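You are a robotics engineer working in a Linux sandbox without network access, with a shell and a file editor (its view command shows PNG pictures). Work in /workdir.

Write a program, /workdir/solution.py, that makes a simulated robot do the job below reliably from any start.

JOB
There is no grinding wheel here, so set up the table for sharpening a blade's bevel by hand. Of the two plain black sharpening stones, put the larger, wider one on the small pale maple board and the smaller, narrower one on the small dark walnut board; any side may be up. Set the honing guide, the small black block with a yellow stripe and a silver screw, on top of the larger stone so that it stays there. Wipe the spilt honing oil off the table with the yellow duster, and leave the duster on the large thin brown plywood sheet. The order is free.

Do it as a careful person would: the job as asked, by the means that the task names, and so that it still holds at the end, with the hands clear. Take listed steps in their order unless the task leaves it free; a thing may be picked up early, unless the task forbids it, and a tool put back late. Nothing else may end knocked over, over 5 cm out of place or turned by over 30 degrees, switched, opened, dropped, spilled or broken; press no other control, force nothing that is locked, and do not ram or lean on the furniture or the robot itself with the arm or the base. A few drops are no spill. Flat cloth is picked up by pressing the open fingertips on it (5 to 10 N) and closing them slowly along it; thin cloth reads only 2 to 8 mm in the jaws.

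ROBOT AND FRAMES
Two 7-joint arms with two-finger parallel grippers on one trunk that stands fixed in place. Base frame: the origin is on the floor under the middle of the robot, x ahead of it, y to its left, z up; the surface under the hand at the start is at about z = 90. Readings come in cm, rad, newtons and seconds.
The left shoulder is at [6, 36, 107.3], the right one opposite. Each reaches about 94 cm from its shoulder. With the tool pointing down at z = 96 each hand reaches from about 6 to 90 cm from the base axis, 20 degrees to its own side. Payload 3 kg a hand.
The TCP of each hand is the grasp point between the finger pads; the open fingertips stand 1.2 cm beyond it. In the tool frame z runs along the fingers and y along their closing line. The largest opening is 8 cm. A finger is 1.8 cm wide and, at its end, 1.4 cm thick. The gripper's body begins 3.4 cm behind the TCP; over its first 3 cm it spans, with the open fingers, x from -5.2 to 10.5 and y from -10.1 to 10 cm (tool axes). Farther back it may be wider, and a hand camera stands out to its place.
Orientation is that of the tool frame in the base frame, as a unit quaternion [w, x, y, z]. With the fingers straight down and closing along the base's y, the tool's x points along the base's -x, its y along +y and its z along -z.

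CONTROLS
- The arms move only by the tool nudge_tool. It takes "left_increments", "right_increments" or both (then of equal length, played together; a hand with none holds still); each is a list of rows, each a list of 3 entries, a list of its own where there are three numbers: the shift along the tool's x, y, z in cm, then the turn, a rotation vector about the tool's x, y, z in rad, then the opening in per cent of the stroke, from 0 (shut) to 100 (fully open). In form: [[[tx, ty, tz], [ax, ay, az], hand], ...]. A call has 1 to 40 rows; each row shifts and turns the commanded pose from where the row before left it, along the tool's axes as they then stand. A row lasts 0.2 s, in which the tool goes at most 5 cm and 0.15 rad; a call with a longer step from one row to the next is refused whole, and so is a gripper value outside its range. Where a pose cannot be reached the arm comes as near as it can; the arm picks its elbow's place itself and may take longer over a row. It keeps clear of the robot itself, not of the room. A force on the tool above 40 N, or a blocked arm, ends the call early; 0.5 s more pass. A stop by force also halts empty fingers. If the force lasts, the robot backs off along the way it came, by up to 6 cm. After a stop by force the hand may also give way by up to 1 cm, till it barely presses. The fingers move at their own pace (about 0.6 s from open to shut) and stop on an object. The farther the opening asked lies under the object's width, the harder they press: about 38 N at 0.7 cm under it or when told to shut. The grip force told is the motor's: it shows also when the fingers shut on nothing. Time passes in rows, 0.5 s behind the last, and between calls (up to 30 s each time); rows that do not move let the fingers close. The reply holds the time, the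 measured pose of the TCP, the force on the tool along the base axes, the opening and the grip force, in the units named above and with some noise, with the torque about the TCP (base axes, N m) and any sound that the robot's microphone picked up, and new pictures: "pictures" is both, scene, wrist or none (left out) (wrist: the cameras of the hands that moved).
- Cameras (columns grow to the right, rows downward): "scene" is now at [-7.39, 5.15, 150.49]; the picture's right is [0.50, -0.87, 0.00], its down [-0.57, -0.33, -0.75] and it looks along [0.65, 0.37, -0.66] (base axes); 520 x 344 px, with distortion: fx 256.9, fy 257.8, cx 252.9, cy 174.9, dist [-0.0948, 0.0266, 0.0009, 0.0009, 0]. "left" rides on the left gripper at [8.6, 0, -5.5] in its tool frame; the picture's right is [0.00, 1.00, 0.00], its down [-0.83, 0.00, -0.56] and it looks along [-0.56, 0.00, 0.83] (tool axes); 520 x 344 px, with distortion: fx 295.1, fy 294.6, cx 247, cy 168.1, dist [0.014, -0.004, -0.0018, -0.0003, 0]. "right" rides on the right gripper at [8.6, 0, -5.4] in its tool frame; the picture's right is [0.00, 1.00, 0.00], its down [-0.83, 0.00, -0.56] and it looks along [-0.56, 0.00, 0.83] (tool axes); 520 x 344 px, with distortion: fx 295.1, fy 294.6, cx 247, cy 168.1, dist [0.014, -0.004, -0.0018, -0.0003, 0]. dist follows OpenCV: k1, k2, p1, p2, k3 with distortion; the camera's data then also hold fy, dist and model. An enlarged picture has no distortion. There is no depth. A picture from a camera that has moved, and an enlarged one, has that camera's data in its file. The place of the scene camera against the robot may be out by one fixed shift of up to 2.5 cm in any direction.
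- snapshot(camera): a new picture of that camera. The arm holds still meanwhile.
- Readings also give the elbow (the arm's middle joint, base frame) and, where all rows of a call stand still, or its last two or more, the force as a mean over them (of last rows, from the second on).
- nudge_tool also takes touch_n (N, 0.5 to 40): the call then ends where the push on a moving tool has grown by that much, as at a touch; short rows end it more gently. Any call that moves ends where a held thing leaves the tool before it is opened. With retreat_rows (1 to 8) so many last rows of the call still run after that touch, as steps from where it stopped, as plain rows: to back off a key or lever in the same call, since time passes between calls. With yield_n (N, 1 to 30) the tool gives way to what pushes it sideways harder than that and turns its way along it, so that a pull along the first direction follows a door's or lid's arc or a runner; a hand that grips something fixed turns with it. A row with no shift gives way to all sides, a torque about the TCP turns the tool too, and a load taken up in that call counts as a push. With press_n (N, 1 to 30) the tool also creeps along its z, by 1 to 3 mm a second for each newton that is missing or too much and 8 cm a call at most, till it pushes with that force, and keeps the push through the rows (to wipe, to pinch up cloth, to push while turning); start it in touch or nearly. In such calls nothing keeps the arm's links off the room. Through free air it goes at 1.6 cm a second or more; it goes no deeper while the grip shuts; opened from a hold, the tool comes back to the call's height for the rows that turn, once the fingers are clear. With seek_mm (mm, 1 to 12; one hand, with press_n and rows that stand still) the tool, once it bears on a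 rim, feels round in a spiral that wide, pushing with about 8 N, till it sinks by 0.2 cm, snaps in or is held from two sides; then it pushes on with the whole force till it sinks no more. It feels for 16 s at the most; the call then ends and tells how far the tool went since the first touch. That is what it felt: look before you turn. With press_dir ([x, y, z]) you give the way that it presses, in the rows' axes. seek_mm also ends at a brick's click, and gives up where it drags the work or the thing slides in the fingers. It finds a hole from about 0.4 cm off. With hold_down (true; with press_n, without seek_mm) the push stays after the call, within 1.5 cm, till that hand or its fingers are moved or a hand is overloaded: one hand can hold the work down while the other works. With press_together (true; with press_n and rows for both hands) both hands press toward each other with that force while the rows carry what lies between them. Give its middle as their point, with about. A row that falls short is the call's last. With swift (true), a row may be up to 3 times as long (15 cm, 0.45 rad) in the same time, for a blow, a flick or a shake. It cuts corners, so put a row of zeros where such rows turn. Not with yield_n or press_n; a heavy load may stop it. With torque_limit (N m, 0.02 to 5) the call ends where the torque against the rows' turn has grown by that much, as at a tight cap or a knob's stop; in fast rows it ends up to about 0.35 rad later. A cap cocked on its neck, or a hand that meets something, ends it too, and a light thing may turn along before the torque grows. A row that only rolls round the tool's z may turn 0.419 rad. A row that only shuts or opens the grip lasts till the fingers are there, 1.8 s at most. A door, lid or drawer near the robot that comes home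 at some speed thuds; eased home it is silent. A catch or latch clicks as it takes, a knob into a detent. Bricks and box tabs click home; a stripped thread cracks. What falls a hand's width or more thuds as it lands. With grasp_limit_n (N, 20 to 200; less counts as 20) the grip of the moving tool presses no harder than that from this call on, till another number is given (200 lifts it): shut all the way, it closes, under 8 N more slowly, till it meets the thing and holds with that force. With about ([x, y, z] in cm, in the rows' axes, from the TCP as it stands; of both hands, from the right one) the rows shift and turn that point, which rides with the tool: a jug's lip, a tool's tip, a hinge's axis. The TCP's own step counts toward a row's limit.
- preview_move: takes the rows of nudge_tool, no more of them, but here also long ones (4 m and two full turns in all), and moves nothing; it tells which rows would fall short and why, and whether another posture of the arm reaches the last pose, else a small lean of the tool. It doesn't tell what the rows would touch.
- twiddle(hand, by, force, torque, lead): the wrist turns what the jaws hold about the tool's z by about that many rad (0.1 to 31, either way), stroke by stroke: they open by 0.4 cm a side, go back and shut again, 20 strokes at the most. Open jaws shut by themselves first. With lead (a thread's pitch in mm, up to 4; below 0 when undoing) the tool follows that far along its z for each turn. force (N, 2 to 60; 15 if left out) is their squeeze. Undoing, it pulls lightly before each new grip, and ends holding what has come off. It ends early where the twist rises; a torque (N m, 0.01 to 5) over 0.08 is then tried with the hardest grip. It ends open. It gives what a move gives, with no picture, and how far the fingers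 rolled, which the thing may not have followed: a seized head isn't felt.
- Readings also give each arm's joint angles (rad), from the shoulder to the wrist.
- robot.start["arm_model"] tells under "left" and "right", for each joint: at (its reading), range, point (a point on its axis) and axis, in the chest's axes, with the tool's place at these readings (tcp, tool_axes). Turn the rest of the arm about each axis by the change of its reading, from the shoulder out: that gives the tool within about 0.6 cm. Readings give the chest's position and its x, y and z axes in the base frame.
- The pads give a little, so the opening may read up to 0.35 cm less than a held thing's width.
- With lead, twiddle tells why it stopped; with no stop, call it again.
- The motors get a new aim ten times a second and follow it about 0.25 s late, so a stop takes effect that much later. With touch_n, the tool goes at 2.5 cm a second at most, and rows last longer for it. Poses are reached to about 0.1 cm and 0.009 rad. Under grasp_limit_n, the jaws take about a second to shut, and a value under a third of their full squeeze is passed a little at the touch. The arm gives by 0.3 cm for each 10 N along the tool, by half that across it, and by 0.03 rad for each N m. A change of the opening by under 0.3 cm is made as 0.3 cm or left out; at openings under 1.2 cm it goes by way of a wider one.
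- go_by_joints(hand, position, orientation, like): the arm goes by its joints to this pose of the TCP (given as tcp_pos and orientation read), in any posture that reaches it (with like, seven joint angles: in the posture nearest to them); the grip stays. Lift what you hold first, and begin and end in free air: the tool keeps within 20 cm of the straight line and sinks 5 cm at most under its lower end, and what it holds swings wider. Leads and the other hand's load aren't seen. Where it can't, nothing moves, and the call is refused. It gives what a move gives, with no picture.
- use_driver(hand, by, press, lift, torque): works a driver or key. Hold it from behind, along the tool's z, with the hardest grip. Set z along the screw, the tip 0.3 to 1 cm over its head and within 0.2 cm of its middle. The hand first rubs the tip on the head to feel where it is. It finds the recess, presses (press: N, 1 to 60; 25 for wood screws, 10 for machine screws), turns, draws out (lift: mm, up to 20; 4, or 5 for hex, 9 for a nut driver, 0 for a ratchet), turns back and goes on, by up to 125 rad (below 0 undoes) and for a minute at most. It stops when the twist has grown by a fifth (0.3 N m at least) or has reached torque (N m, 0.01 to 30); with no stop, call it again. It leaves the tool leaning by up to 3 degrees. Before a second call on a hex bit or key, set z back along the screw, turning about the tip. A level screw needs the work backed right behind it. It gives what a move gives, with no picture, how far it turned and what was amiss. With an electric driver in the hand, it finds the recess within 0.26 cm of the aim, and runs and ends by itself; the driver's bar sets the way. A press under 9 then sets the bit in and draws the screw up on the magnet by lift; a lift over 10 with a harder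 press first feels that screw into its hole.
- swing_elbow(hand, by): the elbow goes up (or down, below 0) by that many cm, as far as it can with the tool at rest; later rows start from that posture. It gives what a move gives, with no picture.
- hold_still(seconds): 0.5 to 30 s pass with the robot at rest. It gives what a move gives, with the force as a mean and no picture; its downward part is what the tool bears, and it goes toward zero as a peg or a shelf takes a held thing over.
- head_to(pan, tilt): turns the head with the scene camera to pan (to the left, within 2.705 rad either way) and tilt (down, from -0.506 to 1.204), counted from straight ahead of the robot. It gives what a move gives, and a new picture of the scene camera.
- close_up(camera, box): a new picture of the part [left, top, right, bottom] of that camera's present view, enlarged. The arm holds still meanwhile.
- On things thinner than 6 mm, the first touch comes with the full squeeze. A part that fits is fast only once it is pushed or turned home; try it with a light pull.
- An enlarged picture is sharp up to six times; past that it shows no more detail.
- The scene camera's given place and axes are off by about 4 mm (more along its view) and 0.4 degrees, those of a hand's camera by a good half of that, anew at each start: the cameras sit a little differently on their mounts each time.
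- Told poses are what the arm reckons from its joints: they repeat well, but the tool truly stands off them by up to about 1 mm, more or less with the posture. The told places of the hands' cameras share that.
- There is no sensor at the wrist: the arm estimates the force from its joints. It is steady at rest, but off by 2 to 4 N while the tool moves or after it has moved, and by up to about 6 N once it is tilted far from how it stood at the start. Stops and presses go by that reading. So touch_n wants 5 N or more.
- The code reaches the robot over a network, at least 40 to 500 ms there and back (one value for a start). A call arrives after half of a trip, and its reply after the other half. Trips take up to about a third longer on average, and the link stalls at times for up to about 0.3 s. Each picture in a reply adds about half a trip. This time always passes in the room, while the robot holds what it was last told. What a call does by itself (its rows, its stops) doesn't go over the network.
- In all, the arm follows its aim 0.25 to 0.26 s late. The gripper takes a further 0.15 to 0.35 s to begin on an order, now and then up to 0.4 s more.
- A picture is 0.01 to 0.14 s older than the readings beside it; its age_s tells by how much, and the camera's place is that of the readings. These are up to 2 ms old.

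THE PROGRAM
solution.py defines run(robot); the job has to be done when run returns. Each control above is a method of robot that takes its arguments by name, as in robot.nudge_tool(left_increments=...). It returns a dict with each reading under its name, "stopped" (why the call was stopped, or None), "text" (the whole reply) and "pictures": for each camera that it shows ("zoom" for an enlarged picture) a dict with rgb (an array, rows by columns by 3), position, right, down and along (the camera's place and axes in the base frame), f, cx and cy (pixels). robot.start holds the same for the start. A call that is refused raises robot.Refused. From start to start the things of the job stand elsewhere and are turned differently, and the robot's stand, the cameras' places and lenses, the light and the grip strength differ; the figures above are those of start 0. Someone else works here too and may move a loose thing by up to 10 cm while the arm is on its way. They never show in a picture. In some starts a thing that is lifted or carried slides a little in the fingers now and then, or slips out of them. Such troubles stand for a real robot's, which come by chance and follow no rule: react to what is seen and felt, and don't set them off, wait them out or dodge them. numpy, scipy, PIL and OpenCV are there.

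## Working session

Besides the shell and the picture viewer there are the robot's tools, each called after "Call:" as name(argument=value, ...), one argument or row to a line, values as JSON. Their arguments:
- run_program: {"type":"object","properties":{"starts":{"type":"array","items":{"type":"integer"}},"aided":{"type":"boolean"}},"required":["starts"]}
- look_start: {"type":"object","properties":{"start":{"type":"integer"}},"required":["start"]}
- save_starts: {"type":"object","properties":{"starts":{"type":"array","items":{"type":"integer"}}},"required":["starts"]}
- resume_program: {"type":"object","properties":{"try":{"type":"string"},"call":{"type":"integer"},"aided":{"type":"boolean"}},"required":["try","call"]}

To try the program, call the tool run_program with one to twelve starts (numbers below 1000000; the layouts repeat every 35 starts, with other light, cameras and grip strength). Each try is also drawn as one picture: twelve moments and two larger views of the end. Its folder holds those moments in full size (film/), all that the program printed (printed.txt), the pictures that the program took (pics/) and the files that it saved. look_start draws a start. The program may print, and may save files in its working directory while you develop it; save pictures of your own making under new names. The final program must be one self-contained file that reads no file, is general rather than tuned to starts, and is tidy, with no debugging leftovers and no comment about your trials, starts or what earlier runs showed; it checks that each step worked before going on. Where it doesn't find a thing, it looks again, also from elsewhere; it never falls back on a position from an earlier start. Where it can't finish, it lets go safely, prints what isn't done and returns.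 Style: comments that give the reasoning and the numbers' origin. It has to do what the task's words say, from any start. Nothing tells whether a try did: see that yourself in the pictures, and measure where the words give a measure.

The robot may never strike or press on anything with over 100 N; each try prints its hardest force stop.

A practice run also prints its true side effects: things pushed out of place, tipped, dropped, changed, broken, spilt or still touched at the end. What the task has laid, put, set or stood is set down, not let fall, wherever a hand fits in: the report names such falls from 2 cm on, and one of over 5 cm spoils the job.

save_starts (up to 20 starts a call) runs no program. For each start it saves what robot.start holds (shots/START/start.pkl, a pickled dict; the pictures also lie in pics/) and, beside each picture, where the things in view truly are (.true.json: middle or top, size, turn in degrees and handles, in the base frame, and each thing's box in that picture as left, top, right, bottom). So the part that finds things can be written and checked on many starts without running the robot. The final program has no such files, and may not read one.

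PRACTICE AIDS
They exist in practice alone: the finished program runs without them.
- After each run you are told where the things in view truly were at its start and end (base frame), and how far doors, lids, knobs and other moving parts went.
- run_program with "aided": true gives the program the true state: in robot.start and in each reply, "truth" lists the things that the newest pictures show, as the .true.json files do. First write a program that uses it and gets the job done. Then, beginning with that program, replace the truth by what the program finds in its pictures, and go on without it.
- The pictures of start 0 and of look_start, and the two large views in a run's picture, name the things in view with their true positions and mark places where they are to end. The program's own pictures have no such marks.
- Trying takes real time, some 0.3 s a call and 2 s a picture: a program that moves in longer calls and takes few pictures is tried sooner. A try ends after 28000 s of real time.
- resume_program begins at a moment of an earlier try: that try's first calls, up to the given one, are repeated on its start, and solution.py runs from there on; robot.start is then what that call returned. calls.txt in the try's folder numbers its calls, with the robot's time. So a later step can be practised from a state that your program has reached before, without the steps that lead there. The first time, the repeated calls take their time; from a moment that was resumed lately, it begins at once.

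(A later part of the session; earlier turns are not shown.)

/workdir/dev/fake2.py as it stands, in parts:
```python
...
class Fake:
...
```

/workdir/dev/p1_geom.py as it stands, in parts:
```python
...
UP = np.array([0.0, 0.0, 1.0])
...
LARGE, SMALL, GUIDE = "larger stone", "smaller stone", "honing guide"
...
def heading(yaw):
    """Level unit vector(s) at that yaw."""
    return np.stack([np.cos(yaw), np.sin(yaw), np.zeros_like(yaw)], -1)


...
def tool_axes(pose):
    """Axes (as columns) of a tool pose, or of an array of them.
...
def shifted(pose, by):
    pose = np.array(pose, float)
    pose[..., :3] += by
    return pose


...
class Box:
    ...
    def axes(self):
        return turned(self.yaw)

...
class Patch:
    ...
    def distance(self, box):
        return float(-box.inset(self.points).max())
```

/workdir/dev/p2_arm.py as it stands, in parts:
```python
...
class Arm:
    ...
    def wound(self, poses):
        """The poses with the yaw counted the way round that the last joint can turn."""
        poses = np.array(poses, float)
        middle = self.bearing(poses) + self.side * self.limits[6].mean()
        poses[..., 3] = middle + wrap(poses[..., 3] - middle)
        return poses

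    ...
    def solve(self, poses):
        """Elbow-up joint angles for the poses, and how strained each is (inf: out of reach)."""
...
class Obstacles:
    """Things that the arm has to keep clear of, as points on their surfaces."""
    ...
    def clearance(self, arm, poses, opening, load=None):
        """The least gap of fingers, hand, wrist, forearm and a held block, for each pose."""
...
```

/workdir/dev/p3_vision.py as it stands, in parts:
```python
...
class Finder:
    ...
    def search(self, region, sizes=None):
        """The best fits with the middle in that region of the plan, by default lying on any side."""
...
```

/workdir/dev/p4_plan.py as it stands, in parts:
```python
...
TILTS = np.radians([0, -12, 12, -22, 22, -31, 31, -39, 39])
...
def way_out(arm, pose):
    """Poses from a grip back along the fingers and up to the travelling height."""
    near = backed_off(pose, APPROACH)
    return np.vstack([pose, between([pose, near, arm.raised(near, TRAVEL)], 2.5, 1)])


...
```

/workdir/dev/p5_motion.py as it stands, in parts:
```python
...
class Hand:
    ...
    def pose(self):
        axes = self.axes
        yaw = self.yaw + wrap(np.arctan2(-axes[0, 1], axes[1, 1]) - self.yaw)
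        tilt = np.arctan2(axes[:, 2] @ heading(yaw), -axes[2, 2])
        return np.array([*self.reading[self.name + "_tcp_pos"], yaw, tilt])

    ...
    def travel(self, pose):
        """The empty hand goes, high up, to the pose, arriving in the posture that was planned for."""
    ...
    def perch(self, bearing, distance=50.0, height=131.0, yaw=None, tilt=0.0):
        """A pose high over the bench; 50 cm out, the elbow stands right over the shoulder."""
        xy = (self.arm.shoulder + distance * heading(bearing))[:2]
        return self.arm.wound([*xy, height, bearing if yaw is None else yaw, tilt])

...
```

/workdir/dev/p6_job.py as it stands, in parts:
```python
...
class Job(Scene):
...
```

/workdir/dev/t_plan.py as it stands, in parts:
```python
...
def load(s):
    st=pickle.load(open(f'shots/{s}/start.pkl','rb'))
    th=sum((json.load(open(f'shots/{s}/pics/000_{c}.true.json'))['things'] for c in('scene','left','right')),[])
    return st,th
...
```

```bash
cd /workdir && python3 - <<'E'
import json,glob
import numpy as np
for n in range(20):
    th=sum((json.load(open(f'/workdir/shots/{n}/pics/000_{c}.true.json'))['things'] for c in('scene','left','right')),[])
    d={}
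    for t in th:
        k=t['name'][:4]
        if k=='shar': k='L' if max(t['size'])>10.65 else 'S'
        d[k]=(round(t['centre'][0]),round(t['centre'][1]),round(t.get('yaw',0)))
    print(n,' '.join(f'{k}{d[k]}'.replace(' ','') for k in sorted(d)))
E
cd dev; cat > t_d1.py <<'E'
import sys; sys.argv=['x']
from fake2 import *
f=Fake(12); arms=list(f.arms.values())
L=replace(f.B[LARGE],xy=np.array([38.,45]),foot=91.8)
for a in arms:
    print(a.hand,a.shoulder, a.limits.round(2).tolist())
    for nm,xy,z in (('guide',f.B[GUIDE].xy,92),('g2',(30,15),92),('top',L.xy,105),('top+3',L.xy,108),('top hi',L.xy,119)):
        print(nm,np.round(xy),'d',a.distance(xy).round(0))
        for t in TILTS[:7]:
            P=a.wound([(*xy,z,y,t) for y in np.arange(12)*np.pi/6])
            print('  t%3.0f'%np.degrees(t),' '.join('%4.1f'%c if np.isfinite(c) else '   -' for c in a.solve(P)[1]))
E
python3 t_d1.py
```

```text
0 L(38,37,-88) S(38,60,128) figu(64,33,-90) honi(39,10,-158) thin(62,8,0) waln(64,48,154) yell(57,70,0)
1 L(62,19,116) S(80,19,125) figu(72,-4,-135) honi(54,3,31) thin(53,-20,-45) waln(86,8,42) yell(94,27,0)
2 L(57,14,-116) S(45,2,65) figu(72,-4,-135) guit(88,-33,0) honi(61,2,-57) lami(91,-39,-132) thin(52,-18,-42) waln(81,8,-167) yell(94,27,0)
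3 L(50,5,-166) S(61,7,-115) figu(69,1,-36) honi(46,-1,-71) thin(54,-18,-47) waln(86,10,-22) yell(94,27,0)
4 L(34,51,59) S(43,35,9) figu(49,43,-90) honi(22,17,-113) thin(43,17,-91) waln(50,63,157) yell(42,80,0)
5 L(74,11,129) S(49,7,-24) figu(64,2,83) guit(88,-33,0) honi(36,-6,-93) thin(53,-20,-45) waln(89,8,-47) yell(94,27,0)
6 L(67,9,-176) S(80,19,-67) figu(72,-4,-135) guit(88,-33,0) honi(53,8,38) lami(91,-39,-132) thin(49,-16,-141) waln(87,8,144) yell(94,27,0)
7 L(43,35,155) S(50,33,107) figu(65,31,91) honi(44,19,-174) thin(62,8,0) waln(61,46,52) yell(57,70,0)
8 L(46,35,-54) S(33,31,-72) figu(57,32,-170) honi(37,11,51) thin(57,8,0) waln(60,51,-151) yell(52,70,0)
9 L(42,-8,-84) S(56,1,130) figu(72,-4,-135) guit(88,-33,0) honi(52,13,72) lami(91,-39,-132) thin(53,-20,-45) waln(83,6,78) yell(94,27,0)
10 L(62,10,174) S(68,12,-133) figu(73,-2,-110) honi(42,-9,-92) thin(53,-20,-45) waln(85,8,33) yell(94,27,0)
11 L(39,-4,146) S(59,19,103) figu(66,-1,-114) guit(88,-33,0) honi(38,-12,-22) thin(53,-20,-45) waln(86,7,63) yell(94,27,0)
12 L(46,38,-31) S(37,62,82) figu(36,45,178) honi(30,15,35) thin(47,18,0) waln(53,53,-7) yell(42,80,0)
13 L(64,0,-43) S(59,-15,-167) figu(70,-24,73) honi(46,-21,167) thin(53,-42,-45) waln(80,-11,-127) yell(94,6,0)
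14 L(52,2,92) S(64,12,-107) figu(78,0,155) honi(54,10,-50) thin(54,-19,138) waln(89,10,-139) yell(94,27,0)
15 L(37,-6,16) S(55,14,-89) figu(72,-4,-135) guit(88,-33,0) honi(59,4,168) thin(50,-18,135) waln(84,9,-79) yell(94,27,0)
16 L(60,-4,57) S(67,-15,53) figu(72,-26,-135) honi(48,-16,30) thin(51,-41,-50) waln(83,-6,40) yell(94,6,0)
17 L(61,3,-25) S(51,0,21) figu(71,-8,38) honi(40,-1,122) thin(53,-20,-45) waln(79,10,-158) yell(94,27,0)
18 L(28,15,135) S(28,32,-21) figu(58,38,-174) honi(34,36,-107) thin(51,11,0) waln(48,60,92) yell(47,75,0)
19 L(35,-24,-98) S(49,-13,122) figu(72,-26,-135) honi(58,-15,-75) thin(49,-44,132) waln(84,-6,36) yell(94,6,0)
left [  6.0172  35.9988 107.31  ] [[-2.86, 2.86], [-1.73, 1.73], [-2.86, 2.86], [0.1, 3.04], [-2.86, 2.86], [-0.58, 3.12], [-3.65, 2.08]]
guide [30. 15.] d 32.0
  t  0    -    -    -    -    -    -    -    -    -    -    -    -
  t-12  1.6  2.0    -    -    -    -    -    -  2.1  1.7  1.4  1.4
  t 12    -    -    -    -  1.4  1.4  1.6  2.0    -    -    -    -
  t-22  1.0  1.7    -    -    -    -    -    -  1.8  1.2  0.8  0.7
  t 22    -    -    -    -  0.9  0.7  1.0  1.7    -    -    -    -
  t-31  0.5  1.3    -    -    -    -    -    -  1.5  0.7  0.1  0.1
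  t 31    -    -    -    -  0.7  0.1  0.5  1.3    -    -    -    -
g2 [30 15] d 32.0
  t  0    -    -    -    -    -    -    -    -    -    -    -    -
  t-12  1.6  2.0    -    -    -    -    -    -    -  1.7  1.4  1.4
  t 12    -    -    -    -  1.4  1.4  1.6  2.0    -    -    -    -
  t-22  1.0  1.7    -    -    -    -    -    -  1.8  1.2  0.8  0.7
  t 22    -    -    -    -  0.9  0.7  1.0  1.6    -    -    -    -
  t-31  0.5  1.3    -    -    -    -    -    -  1.5  0.7  0.1  0.1
  t 31    -    -    -    -  0.7  0.0  0.5  1.3    -    -    -    -
top [38. 45.] d 33.0
  t  0  1.0  1.0  1.0  1.0  1.2    -  1.3  1.0  1.0  1.0  1.0  1.0
  t-12  0.2  0.2  0.4  0.8  1.2    -  1.8  1.8  1.6  1.2  0.8  0.4
  t 12  1.8  1.8  1.6  1.2    -    -  1.0  0.2  0.4  0.8  1.2  1.6
  t-22  0.0  0.0  0.1  0.6  1.4    -    -    -    -  1.4  0.6  0.1
  t 22    -    -    -  1.4    -    -  0.9  0.0  0.1  0.6  1.3  2.1
  t-31  0.0  0.0  0.1  0.3  1.4    -    -    -    -  1.5  0.4  0.1
  t 31    -    -    -  1.6    -    -  0.8  0.0  0.1  0.3  1.4    -
top+3 [38. 45.] d 33.0
  t  0  0.6  0.6  0.6  0.6  1.2    -  1.3  0.6  0.6  0.6  0.6  0.6
  t-12  0.0  0.0  0.0  0.4  0.9    -  1.7  1.5  1.3  0.9  0.4  0.1
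  t 12  1.5  1.5  1.3  0.9    -    -  1.1  0.0  0.0  0.4  0.9  1.2
  t-22  0.0  0.0  0.1  0.2  1.0    -    -    -  1.8  1.0  0.3  0.1
  t 22    -    -  1.8  1.1    -    -  0.9  0.0  0.1  0.2  1.0  1.7
  t-31  0.0  0.0  0.1  0.1  1.1  2.1    -    -    -  1.2  0.1  0.1
  t 31    -    -    -  1.3    -    -  0.8  0.0  0.1  0.1  1.1  2.1
top hi [38. 45.] d 33.0
  t  0  0.0  0.0  0.0  0.0  1.2    -  1.3  0.0  0.0  0.0  0.0  0.0
  t-12  0.0  0.0  0.0  0.1  0.3    -  1.6  0.0  0.0  0.1  0.1  0.0
  t 12  0.0  0.0  0.0  0.1  2.0    -  1.1  0.0  0.0  0.1  0.1  0.1
  t-22  0.0  0.0  0.1  0.1  0.1    -  2.0  0.6  0.2  0.1  0.1  0.1
  t 22  0.6  0.6  0.2  0.1    -    -  1.0  0.0  0.1  0.1  0.1  0.2
  t-31  0.0  0.0  0.1  0.1  0.2    -    -  1.2  0.7  0.2  0.1  0.1
  t 31  1.2  1.2  0.7  0.5    -    -  1.0  0.0  0.1  0.1  0.2  0.6
right [  6.0028 -36.0012 107.31  ] [[-2.86, 2.86], [-1.73, 1.73], [-2.86, 2.86], [0.1, 3.04], [-2.86, 2.86], [-0.58, 3.12], [-3.65, 2.08]]
guide [30. 15.] d 56.0
  t  0  0.0  0.0  0.0  0.0  0.0  0.0  0.0  0.0  0.0    -    -  0.2
  t-12  0.1  0.0  0.0  0.0  0.1  0.1  0.1  0.1  0.0    -  1.7  0.1
  t 12  0.1  0.1  0.0  0.1  0.1  0.1  0.1  0.0  0.0  1.8    -  1.8
  t-22  0.1  0.1  0.0  0.0  0.1  0.1  0.2  0.2  0.1    -  0.2  0.2
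  t 22  0.6  0.2  0.1  0.2  0.2  0.2  0.1  0.1  0.0  1.6    -    -
  t-31  0.1  0.1  0.0  0.1  0.1  0.2  0.3  0.3  0.3    -  0.3  0.2
  t 31  2.1  0.3  0.3  0.4  0.3  0.2  0.1  0.1  0.0  1.5    -    -
g2 [30 15] d 56.0
  t  0  0.0  0.0  0.0  0.0  0.0  0.0  0.0  0.0  0.0    -    -  0.2
  t-12  0.1  0.0  0.0  0.0  0.1  0.1  0.1  0.1  0.0    -  1.7  0.1
  t 12  0.1  0.1  0.0  0.1  0.1  0.1  0.1  0.0  0.0  1.8    -  1.8
  t-22  0.1  0.1  0.0  0.0  0.1  0.1  0.2  0.2  0.1    -  0.2  0.2
  t 22  0.6  0.2  0.1  0.2  0.2  0.2  0.1  0.1  0.0  1.6    -    -
  t-31  0.1  0.1  0.0  0.1  0.1  0.2  0.3  0.3  0.3    -  0.3  0.2
  t 31  2.1  0.3  0.3  0.4  0.3  0.2  0.1  0.1  0.0  1.5    -    -
top [38. 45.] d 87.0
  t  0    -    -    -    -    -    -    -    -    -    -    -    -
  t-12    -    -    -    -    -    -    -    -    -    -    -    -
  t 12    -    -    -    -    -    -    -    -    -    -    -    -
  t-22    -    -    -    -    -    -    -    -    -    -    -    -
  t 22    -    -    -    -    -    -    -    -    -    -    -    -
  t-31    -    -    -    -    -    -    -    -  1.0    -    -    -
  t 31    -    -  1.0  1.4    -    -    -    -    -    -    -    -
top+3 [38. 45.] d 87.0
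  t  0    -    -    -    -    -    -    -    -    -    -    -    -
  t-12    -    -    -    -    -    -    -    -    -    -    -    -
  t 12    -    -    -    -    -    -    -    -    -    -    -    -
  t-22    -    -    -    -    -    -    -    -    -    -    -    -
  t 22    -    -    -    -    -    -    -    -    -    -    -    -
  t-31    -    -    -    -    -    -    -    -  1.3    -    -    -
  t 31    -    -  1.3    -    -    -    -    -    -    -    -    -
top hi [38. 45.] d 87.0
  t  0    -    -    -    -    -    -    -    -    -    -    -    -
  t-12    -    -    -    -    -    -    -    -    -    -    -    -
  t 12    -    -    -    -    -    -    -    -    -    -    -    -
  t-22    -    -    -    -    -    -    -    -    -    -    -    -
  t 22    -    -    -    -    -    -    -    -    -    -    -    -
  t-31    -    -    -    -    -    -    -    -    -    -    -    -
  t 31    -    -    -    -    -    -    -    -    -    -    -    -
```

```bash
cd /workdir && cut -c1-260 runs/008_start4/printed.txt | head -30; grep -n "fell short\|!!" runs/007_start4/trace.txt | head -5; grep -n " r .*p\[2[0-9]\." runs/007_start4/trace.txt | head -14 | cut -c1-200; python3 - <<'E'
import pickle,numpy as np
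s=pickle.load(open('/workdir/shots/4/start.pkl','rb'))
m=s['arm_model']['left']
for k in m: print(k,np.round(m[k],2).tolist())
E
```

```text
[0.976, 0.239, 0.295, 2.08, -0.094, 0.838, 0.258] [-0.852, -0.136, -0.024, 1.609, -0.005, 1.672, 0.003] [23.62, 19.14, 95.71] [0.0, -0.51, 0.86, -0.001]
{'stopped': None, 'right hand would fall short': 'row 1 (row 1: the arm would meet the other arm; short by 11.0 cm and 0.0 rad; no clear posture reaches the last pose from here; it does with the tool turned by [-0.07, 0.244, 0.0] rad about the base axes)', 'pi
right hand would fall short: row 1 (row 1: the arm would meet the other arm; short by 11.0 cm and 0.0 rad; no clear posture reaches the last pose from here; it does with the tool turned by [-0.07, 0.244, 0.0] rad about the base axes)
(0, 0, 2) right hand would fall short: row 1 (row 1: the arm would meet the other arm; short by 2.0 cm and 0.0 rad; no clear posture reaches the last pose from here; it does with the tool turned by [-0.07, 0.244, 0.0] rad about th
(2, 0, 0) every row is in reach
(0, -2, 0) every row is in reach
(0, 2, 0) right hand would fall short: row 1 (row 1: the arm would meet the other arm; short by 2.0 cm and 0.0 rad; no clear posture reaches the last pose from here; it does with the tool turned by [0.122, 0.227, 0.0] rad about th
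(0, 0, -1.5) every row is in reach
(10, 0, 0) every row is in reach
[23.62, 19.14, 95.71] [12.51, -22.1, 136.1] None ['right hand out of reach, approached as far as the arm can: row 1 (row 1: the arm would meet the other arm; short by 2.0 cm and 0.0 rad)', "right joints allow a turn about the tool's z of: [0.0, -4.363]"]
[23.62, 19.14, 95.71] [12.51, -22.1, 136.1] None ['right hand out of reach, approached as far as the arm can: row 1 (row 1: the arm would meet the other arm; short by 2.0 cm and 0.0 rad)', "right joints allow a turn about the tool's z of: [0.0, -4.363]"]
[23.62, 19.14, 95.71] [12.51, -22.1, 136.1] None ['right hand out of reach, approached as far as the arm can: row 1 (row 1: the arm would meet the other arm; short by 2.0 cm and 0.0 rad)', "right joints allow a turn about the tool's z of: [0.0, -4.363]"]
[23.62, 19.14, 95.71] [12.51, -22.1, 136.1] None ['right hand out of reach, approached as far as the arm can: row 1 (row 1: the arm would meet the other arm; short by 2.0 cm and 0.0 rad)', "right joints allow a turn about the tool's z of: [0.0, -4.363]"]
[23.62, 19.14, 95.71] [12.51, -22.1, 136.1] None ['right hand out of reach, approached as far as the arm can: row 1 (row 1: the arm would meet the other arm; short by 3.0 cm and 0.0 rad)', "right joints allow a turn about the tool's z of: [0.0, -4.363]"]
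[23.62, 19.14, 95.71] [12.51, -22.1, 136.1] None ['right hand out of reach, approached as far as the arm can: row 1 (row 1: the arm would meet the other arm; short by 1.4 cm and 0.0 rad)', "right joints allow a turn about the tool's z of: [0.0, -4.363]"]
[23.62, 19.14, 95.71] [12.51, -22.1, 136.1] None ['right hand out of reach, approached as far as the arm can: row 1 (row 1: the arm would meet the other arm; short by 1.4 cm and 0.0 rad)', "right joints allow a turn about the tool's z of: [0.0, -4.363]"]
[23.62, 19.14, 95.71] [12.51, -22.1, 136.1] None ['right hand out of reach, approached as far as the arm can: row 1 (row 1: the arm would meet the other arm; short by 1.4 cm and 0.0 rad)', "right joints allow a turn about the tool's z of: [0.0, -4.363]"]
81:!! set_down the right hand fell short of where it was to go
82:!! move_block the right hand fell short of where it was to go
72:88 t190 w556 r go_by travel<pick_up<move_block p[22.34, 16.79, 119.06] F[-0.2, -1.5, -0.7] w8.01 el[7.9, -29.11, 139.2] q4 1.801 
74:90 t192 w559 r nudge pick_up<move_block<bring_home p[22.65, 17.28, 99.8] F[-1.1, 1.0, 0.2] w6.79 el[10.48, -25.11, 137.7] q4 2.122 
76:92 t196 w563 r nudge pick_up<move_block<bring_home p[22.62, 17.31, 91.9] F[0.2, -1.0, 0.7] w6.79 el[12.7, -21.8, 135.9] q4 2.18 
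78:94 t199 w566 r nudge jaws<pick_up<move_block p[22.62, 17.33, 91.94] F[-0.4, -0.5, 0.8] w2.59 el[12.59, -21.79, 136.0] q4 2.182 
79:95 t200 w567 r nudge pick_up<move_block<bring_home p[22.64, 17.2, 93.86] F[-0.7, -1.2, -2.3] w2.59 el[12.1, -22.79, 136.49] q4 2.176 
80:96 t201 w569 r nudge carry<set_down<move_block p[23.61, 19.13, 95.73] F[-0.2, -2.0, -2.8] w2.59 el[12.52, -22.13, 136.11] q4 2.08 
83:99 t205 w573 r nudge put_aside<recover p[23.61, 19.12, 95.72] F[-0.2, -2.1, -2.9] w2.59 el[12.52, -22.13, 136.11] q4 2.08 
84:102 t208 w577 r nudge put_aside<recover p[23.61, 19.12, 95.72] F[-0.2, -2.1, -3.1] w2.59 el[12.52, -22.13, 136.11] q4 2.08 
85:105 t211 w582 r nudge put_aside<recover p[23.61, 19.12, 95.72] F[-0.3, -2.2, -3.0] w2.59 el[12.52, -22.13, 136.11] q4 2.08 
86:108 t214 w586 r nudge put_aside<recover p[23.61, 19.12, 95.72] F[-0.3, -2.2, -3.1] w2.59 el[12.52, -22.13, 136.11] q4 2.08 
87:111 t218 w590 r nudge put_aside<recover p[23.61, 19.12, 95.72] F[-0.4, -2.2, -3.0] w2.59 el[12.52, -22.13, 136.11] q4 2.08 
88:114 t221 w595 r nudge put_aside<recover p[23.61, 19.12, 95.72] F[-0.3, -2.0, -3.0] w2.59 el[12.52, -22.13, 136.11] q4 2.08 
89:117 t224 w599 r nudge put_aside<recover p[23.61, 19.12, 95.72] F[-0.2, -2.2, -2.9] w2.59 el[12.52, -22.13, 136.11] q4 2.08 
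90:120 t227 w603 r nudge put_aside<recover p[23.61, 19.12, 95.72] F[-0.3, -2.0, -2.8] w2.59 el[12.52, -22.13, 136.11] q4 2.08 
at [-0.22, -0.65, -0.11, 2.25, -0.07, 1.54, -0.31]
range [[-2.86, 2.86], [-1.73, 1.73], [-2.86, 2.86], [0.1, 3.04], [-2.86, 2.86], [-0.58, 3.12], [-3.65, 2.08]]
point [[6.0, 36.0, 0.0], [6.0, 36.0, 0.0], [-12.67, 31.78, 25.14], [-6.51, 34.11, 30.11], [30.11, 46.38, 37.23], [30.11, 46.38, 37.23], [38.5, 49.05, 26.54]]
axis [[0.0, 0.0, -1.0], [-0.22, 0.98, 0.0], [0.59, 0.13, -0.8], [-0.31, 0.95, -0.07], [-0.95, -0.3, 0.03], [-0.3, 0.95, -0.0], [-0.0, 0.0, 1.0]]Traceback (most recent call last):
  File "<stdin>", line 4, in <module>
    return _wrapfunc(a, 'round', decimals=decimals, out=out)
    return _wrapit(obj, method, *args, **kwds)
    result = getattr(arr, method)(*args, **kwds)
numpy._core._exceptions._UFuncOutputCastingError: Cannot cast ufunc 'multiply' output from dtype('float64') to dtype('bool') with casting rule 'same_kind'
```

```bash
cd /workdir && cat > dev/hook_probe.py <<'E'

import re,pickle
def run(robot):
    job=Job(robot); L,R=job.hands['left'],job.hands['right']; out=[]
    for tag,lb,dist in (('a',0.3,50),('b',1.0,66)):
        L.travel(L.perch(lb,dist,131 if dist<60 else 122)); R.travel(R.arm.wound([42,5,119,0.8,0]))
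        for ang in (-0.85,-0.3) if tag=='a' else (-0.85,):
            u=heading(ang)
            for z in (92,105,119):
                for tilt in (0,-0.38,0.38):
                    for yaw in np.arange(-4,4)*np.pi/6*1.2+0.9:
                        a=np.array([*(L.arm.shoulder+40*u)[:2],z,yaw,tilt]); b=shifted(a,-28*u)
                        a0=a.copy(); a0[2]=119
                        if not np.isfinite(R.arm.solve(np.array([a,shifted(a,-14*u)]))[1]).all(): continue
                        rows=[]; place,axes=R.pose[:3],R.axes
                        for p in (a,b):
                            A=tool_axes(p); rows.append([((p[:3]-place)@axes).tolist(),Rotation.from_matrix(axes.T@A).as_rotvec().tolist(),100]); place,axes=p[:3],A
                        t=robot.preview_move(right_increments=rows)['text']
                        out.append((tag,ang,z,tilt,yaw,a,t))
    pickle.dump((out,L.reading),open('probe.pkl','wb')); print(len(out))
E
cat dev/p1_geom.py dev/p2_arm.py dev/p3_vision.py dev/p4_plan.py dev/p5_motion.py dev/p6_job.py dev/hook_probe.py > solution.py
```

```text
(no output)
```

Call:
run_program(
  starts=[4],
  aided=true,
)

```text
start 4: the program ran to its end; ended at 20 s after 160 calls; force stops 0; side effects: none; picture: runs/009_start4/film.png
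truly, at the start (base frame, cm): sharpening stone middle [33.5, 51.4, 95.4], turned 59.0 degrees; figured maple sample middle [49.0, 43.0, 90.9], turned -90.0 degrees; sharpening stone middle [42.6, 34.7, 95.2], turned 9.0 degrees; walnut cover plate middle [49.9, 62.7, 90.6], turned 157.0 degrees; honing guide middle [22.5, 17.1, 92.2], turned -113.0 degrees; yellow duster middle [42.1, 80.3, 90.5], its own corners [[28.8, 89.3, 90.6], [33.3, 68.2, 90.5], [54.1, 71.3, 90.5], [52.0, 92.0, 90.6]], 93% lying open; thin plywood offcut middle [43.0, 16.7, 90.3], turned -91.0 degrees
truly, at the end (base frame, cm): sharpening stone middle [33.5, 51.4, 95.4], turned 59.0 degrees; figured maple sample middle [49.0, 43.0, 90.9], turned -90.0 degrees; sharpening stone middle [42.6, 34.7, 95.2], turned 9.0 degrees; walnut cover plate middle [49.9, 62.7, 90.6], turned 157.0 degrees; honing guide middle [22.5, 17.1, 92.2], turned -113.0 degrees; yellow duster middle [42.1, 80.3, 90.5], its own corners [[28.8, 89.3, 90.6], [33.3, 68.2, 90.5], [54.1, 71.3, 90.5], [52.0, 92.0, 90.6]], 93% lying open; thin plywood offcut middle [43.0, 16.7, 90.3], turned -91.0 degrees; sanding block middle [72.0, 103.5, 91.5], turned -5.0 degrees
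156
```

```bash
cd /workdir/dev && cat > t_d2.py <<'E'
import sys; sys.argv=['x']
from fake2 import *
import re
out,rd=pickle.load(open('/workdir/runs/009_start4/probe.pkl','rb'))
print(out[0][-1][:400]); print(out[20][-1][:400])
D={}
for tag,ang,z,tilt,yaw,a,t in out:
    m=re.search(r'row 2: ([^;]*); short by ([\d.]+)',t); r1='row 1:' in t
    D.setdefault((tag,ang,z,tilt),[]).append('%4.0f:%4.1f%s'%(np.degrees(yaw),12+float(m.group(2)) if m else 0,('!' if r1 else '')+('' if m and 'other arm' in m.group(1) else '?')))
for k,v in D.items(): print(k,' '.join(v))
E
python3 t_d2.py
```

```text
right hand would fall short: row 2 (row 2: the arm would meet the other arm; short by 6.4 cm and 0.0 rad; no clear posture reaches the last pose from here)
right hand would fall short: row 2 (row 2: the arm would meet the other arm; short by 12.2 cm and 0.0 rad; no clear posture reaches the last pose from here)
('a', -0.85, 92, 0)  -20:18.4   16:18.4   52:21.5   88:18.4  124:18.4  160:18.4
('a', -0.85, 92, -0.38)  -56:15.9  -20:17.2   16:14.3   52:17.7   88:21.3  124:25.7  160:25.7
('a', -0.85, 92, 0.38)   16:21.5   52:19.1   88:14.5  124:14.3  160: 0.0?
('a', -0.85, 105, 0)  -20:24.2   16:20.9   52:24.2   88:22.2  124:19.6  160:19.6
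('a', -0.85, 105, -0.38)  -56:19.9  -20:20.3   16:17.8   52:24.2   88:24.1  124:21.9  160:22.1
('a', -0.85, 105, 0.38)  -20:25.9   16:23.8   52:24.2   88:20.3  124:17.4  160:17.1
('a', -0.85, 119, 0)  -20:17.4   16:17.4   52:17.4   88:17.4  124:17.4  160:17.4
('a', -0.85, 119, -0.38)  -20: 0.0?   16:13.2   52:16.7   88:23.7  124:25.7  160:24.0
('a', -0.85, 119, 0.38)  -20:24.0   16:18.1   52:16.2   88:12.4  124: 0.0?  160: 0.0?
('a', -0.3, 92, 0)  -20:20.2   16:20.2   52:19.0   88:19.0  124:19.0  160:17.8
('a', -0.3, 92, -0.38)  -56:20.2  -20:14.3   16:14.3   88:22.5  124:27.2  160:26.0
('a', -0.3, 92, 0.38)  -20:27.2   16:22.5   52:18.7   88:16.7  124: 0.0?  160: 0.0?
('a', -0.3, 105, 0)  -20:19.4   16:20.9   52:17.1   88:20.6  124:19.3  160:15.1
('a', -0.3, 105, -0.38)  -56:17.8  -20:14.9  124:22.5  160:17.8
('a', -0.3, 105, 0.38)  -20:21.8   16:22.8   52:19.3   88:20.8  124:17.8  160:12.7
('a', -0.3, 119, 0)  -20:21.3   16:20.2   52:20.0   88:20.2  124:20.2  160:19.0
('a', -0.3, 119, -0.38)  160:28.3
('a', -0.3, 119, 0.38)  -20:28.3   16:23.5   52:18.6   88:14.6  124: 0.0?
('b', -0.85, 92, 0)  -20:19.0   16:21.3   52:20.3   88:19.0  124:19.0  160:19.7
('b', -0.85, 92, -0.38)  -56:18.1  -20:14.2   16:16.7   52:22.2   88:24.4  124:26.9  160:24.0
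('b', -0.85, 92, 0.38)   16:21.6   52:14.8   88:12.9  124:12.9  160:14.5
('b', -0.85, 105, 0)  -20:20.6   16:24.5   52:24.4   88:19.9  124:19.9  160:19.6
('b', -0.85, 105, -0.38)  -56:20.6  -20:18.3   16:23.5   52:25.3   88:21.5  124:22.5  160:23.1
('b', -0.85, 105, 0.38)  -20:22.2   16:25.3   52:22.9   88:18.0  124:17.5  160:17.7
('b', -0.85, 119, 0)  -20: 0.0?   16:15.2   52:13.0   88: 0.0?  124: 0.0?  160: 0.0?
('b', -0.85, 119, -0.38)  -20: 0.0?   16:14.5   52:15.5   88:12.7  124:12.9  160:14.0
('b', -0.85, 119, 0.38)  -20:13.3   16:15.8   52: 0.0?   88: 0.0?  124: 0.0?  160: 0.0?
```

```bash
cd /workdir/dev && cat > t_d3.py <<'E'
import sys; sys.argv=['x']
from fake2 import *
import re
out,rd=pickle.load(open('/workdir/runs/009_start4/probe.pkl','rb'))
f=Fake(4); R=f.arms['right']; L=f.arms['left']
def cloud(rs,h,ru):
    zs=np.arange(-14,36,2.); r=np.where(np.abs(zs)<=h,rs,np.where(zs>0,ru,0.0))
    r=np.maximum(np.sqrt(np.maximum(0,rs**2-zs**2)) if h==0 else r,np.where(zs>0,ru,0))
    return (L.shoulder+zs[:,None,None]*UP+r[:,None,None]*heading(np.arange(-6,7)*np.pi/12)).reshape(-1,3)
for par in ((13.5,9,8),(13.5,0,11),(14,0,11),(14.5,0,12),(13,0,12)):
    O=Obstacles([]); O.points=cloud(*par); E=[]
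    for tag,ang,z,tilt,yaw,a,t in out:
        m=re.search(r'row 2: ([^;]*); short by ([\d.]+)',t)
        if tag!='a' or not m: continue
        d=np.arange(40,11,-.5); P=np.array([shifted(a,(x-40)*heading(ang)) for x in d]); g=O.clearance(R,P,8.)
        b=d[np.argmax(g<.5)] if (g<.5).any() else 12
        E.append((z,b-12-float(m.group(2))))
    E=np.array(E); print(par,[(z,np.percentile(E[E[:,0]==z,1],[0,10,50,90]).round(1).tolist()) for z in(92,105,119)])
    g=f.B[GUIDE]; print('   g4',[round(float(O.clearance(R,way_out(R,R.wound([*g.xy,92,np.radians(67),t])),6.8).min()),1) for t in (0,.21,.38,-.21)])
E
python3 t_d3.py
```

```text
(13.5, 9, 8) [(92, [0.6, 2.2, 5.3, 7.6]), (105, [-0.6, -0.2, 3.2, 6.2]), (119, [-3.9, -3.2, -1.3, 2.8])]
   g4 [0.7, 1.7, 1.7, -0.1]
(13.5, 0, 11) [(92, [0.2, 0.8, 4.5, 6.3]), (105, [-0.9, -0.2, 2.7, 6.6]), (119, [-0.9, 0.0, 2.2, 6.2])]
   g4 [0.7, 1.7, 2.8, -0.1]
(14, 0, 11) [(92, [0.7, 1.3, 5.1, 6.8]), (105, [-0.4, 0.3, 3.2, 6.8]), (119, [-0.9, 0.0, 2.2, 6.2])]
   g4 [0.5, 1.3, 2.3, -0.5]
(14.5, 0, 12) [(92, [1.2, 1.8, 6.0, 7.3]), (105, [0.1, 0.8, 3.7, 7.9]), (119, [0.1, 1.2, 3.4, 7.0])]
   g4 [0.3, 0.9, 1.9, -1.0]
(13, 0, 12) [(92, [-0.3, 0.4, 4.0, 5.8]), (105, [-1.4, -0.7, 2.2, 7.1]), (119, [0.1, 1.2, 3.4, 7.0])]
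   g4 [1.0, 2.2, 3.3, 0.2]
```

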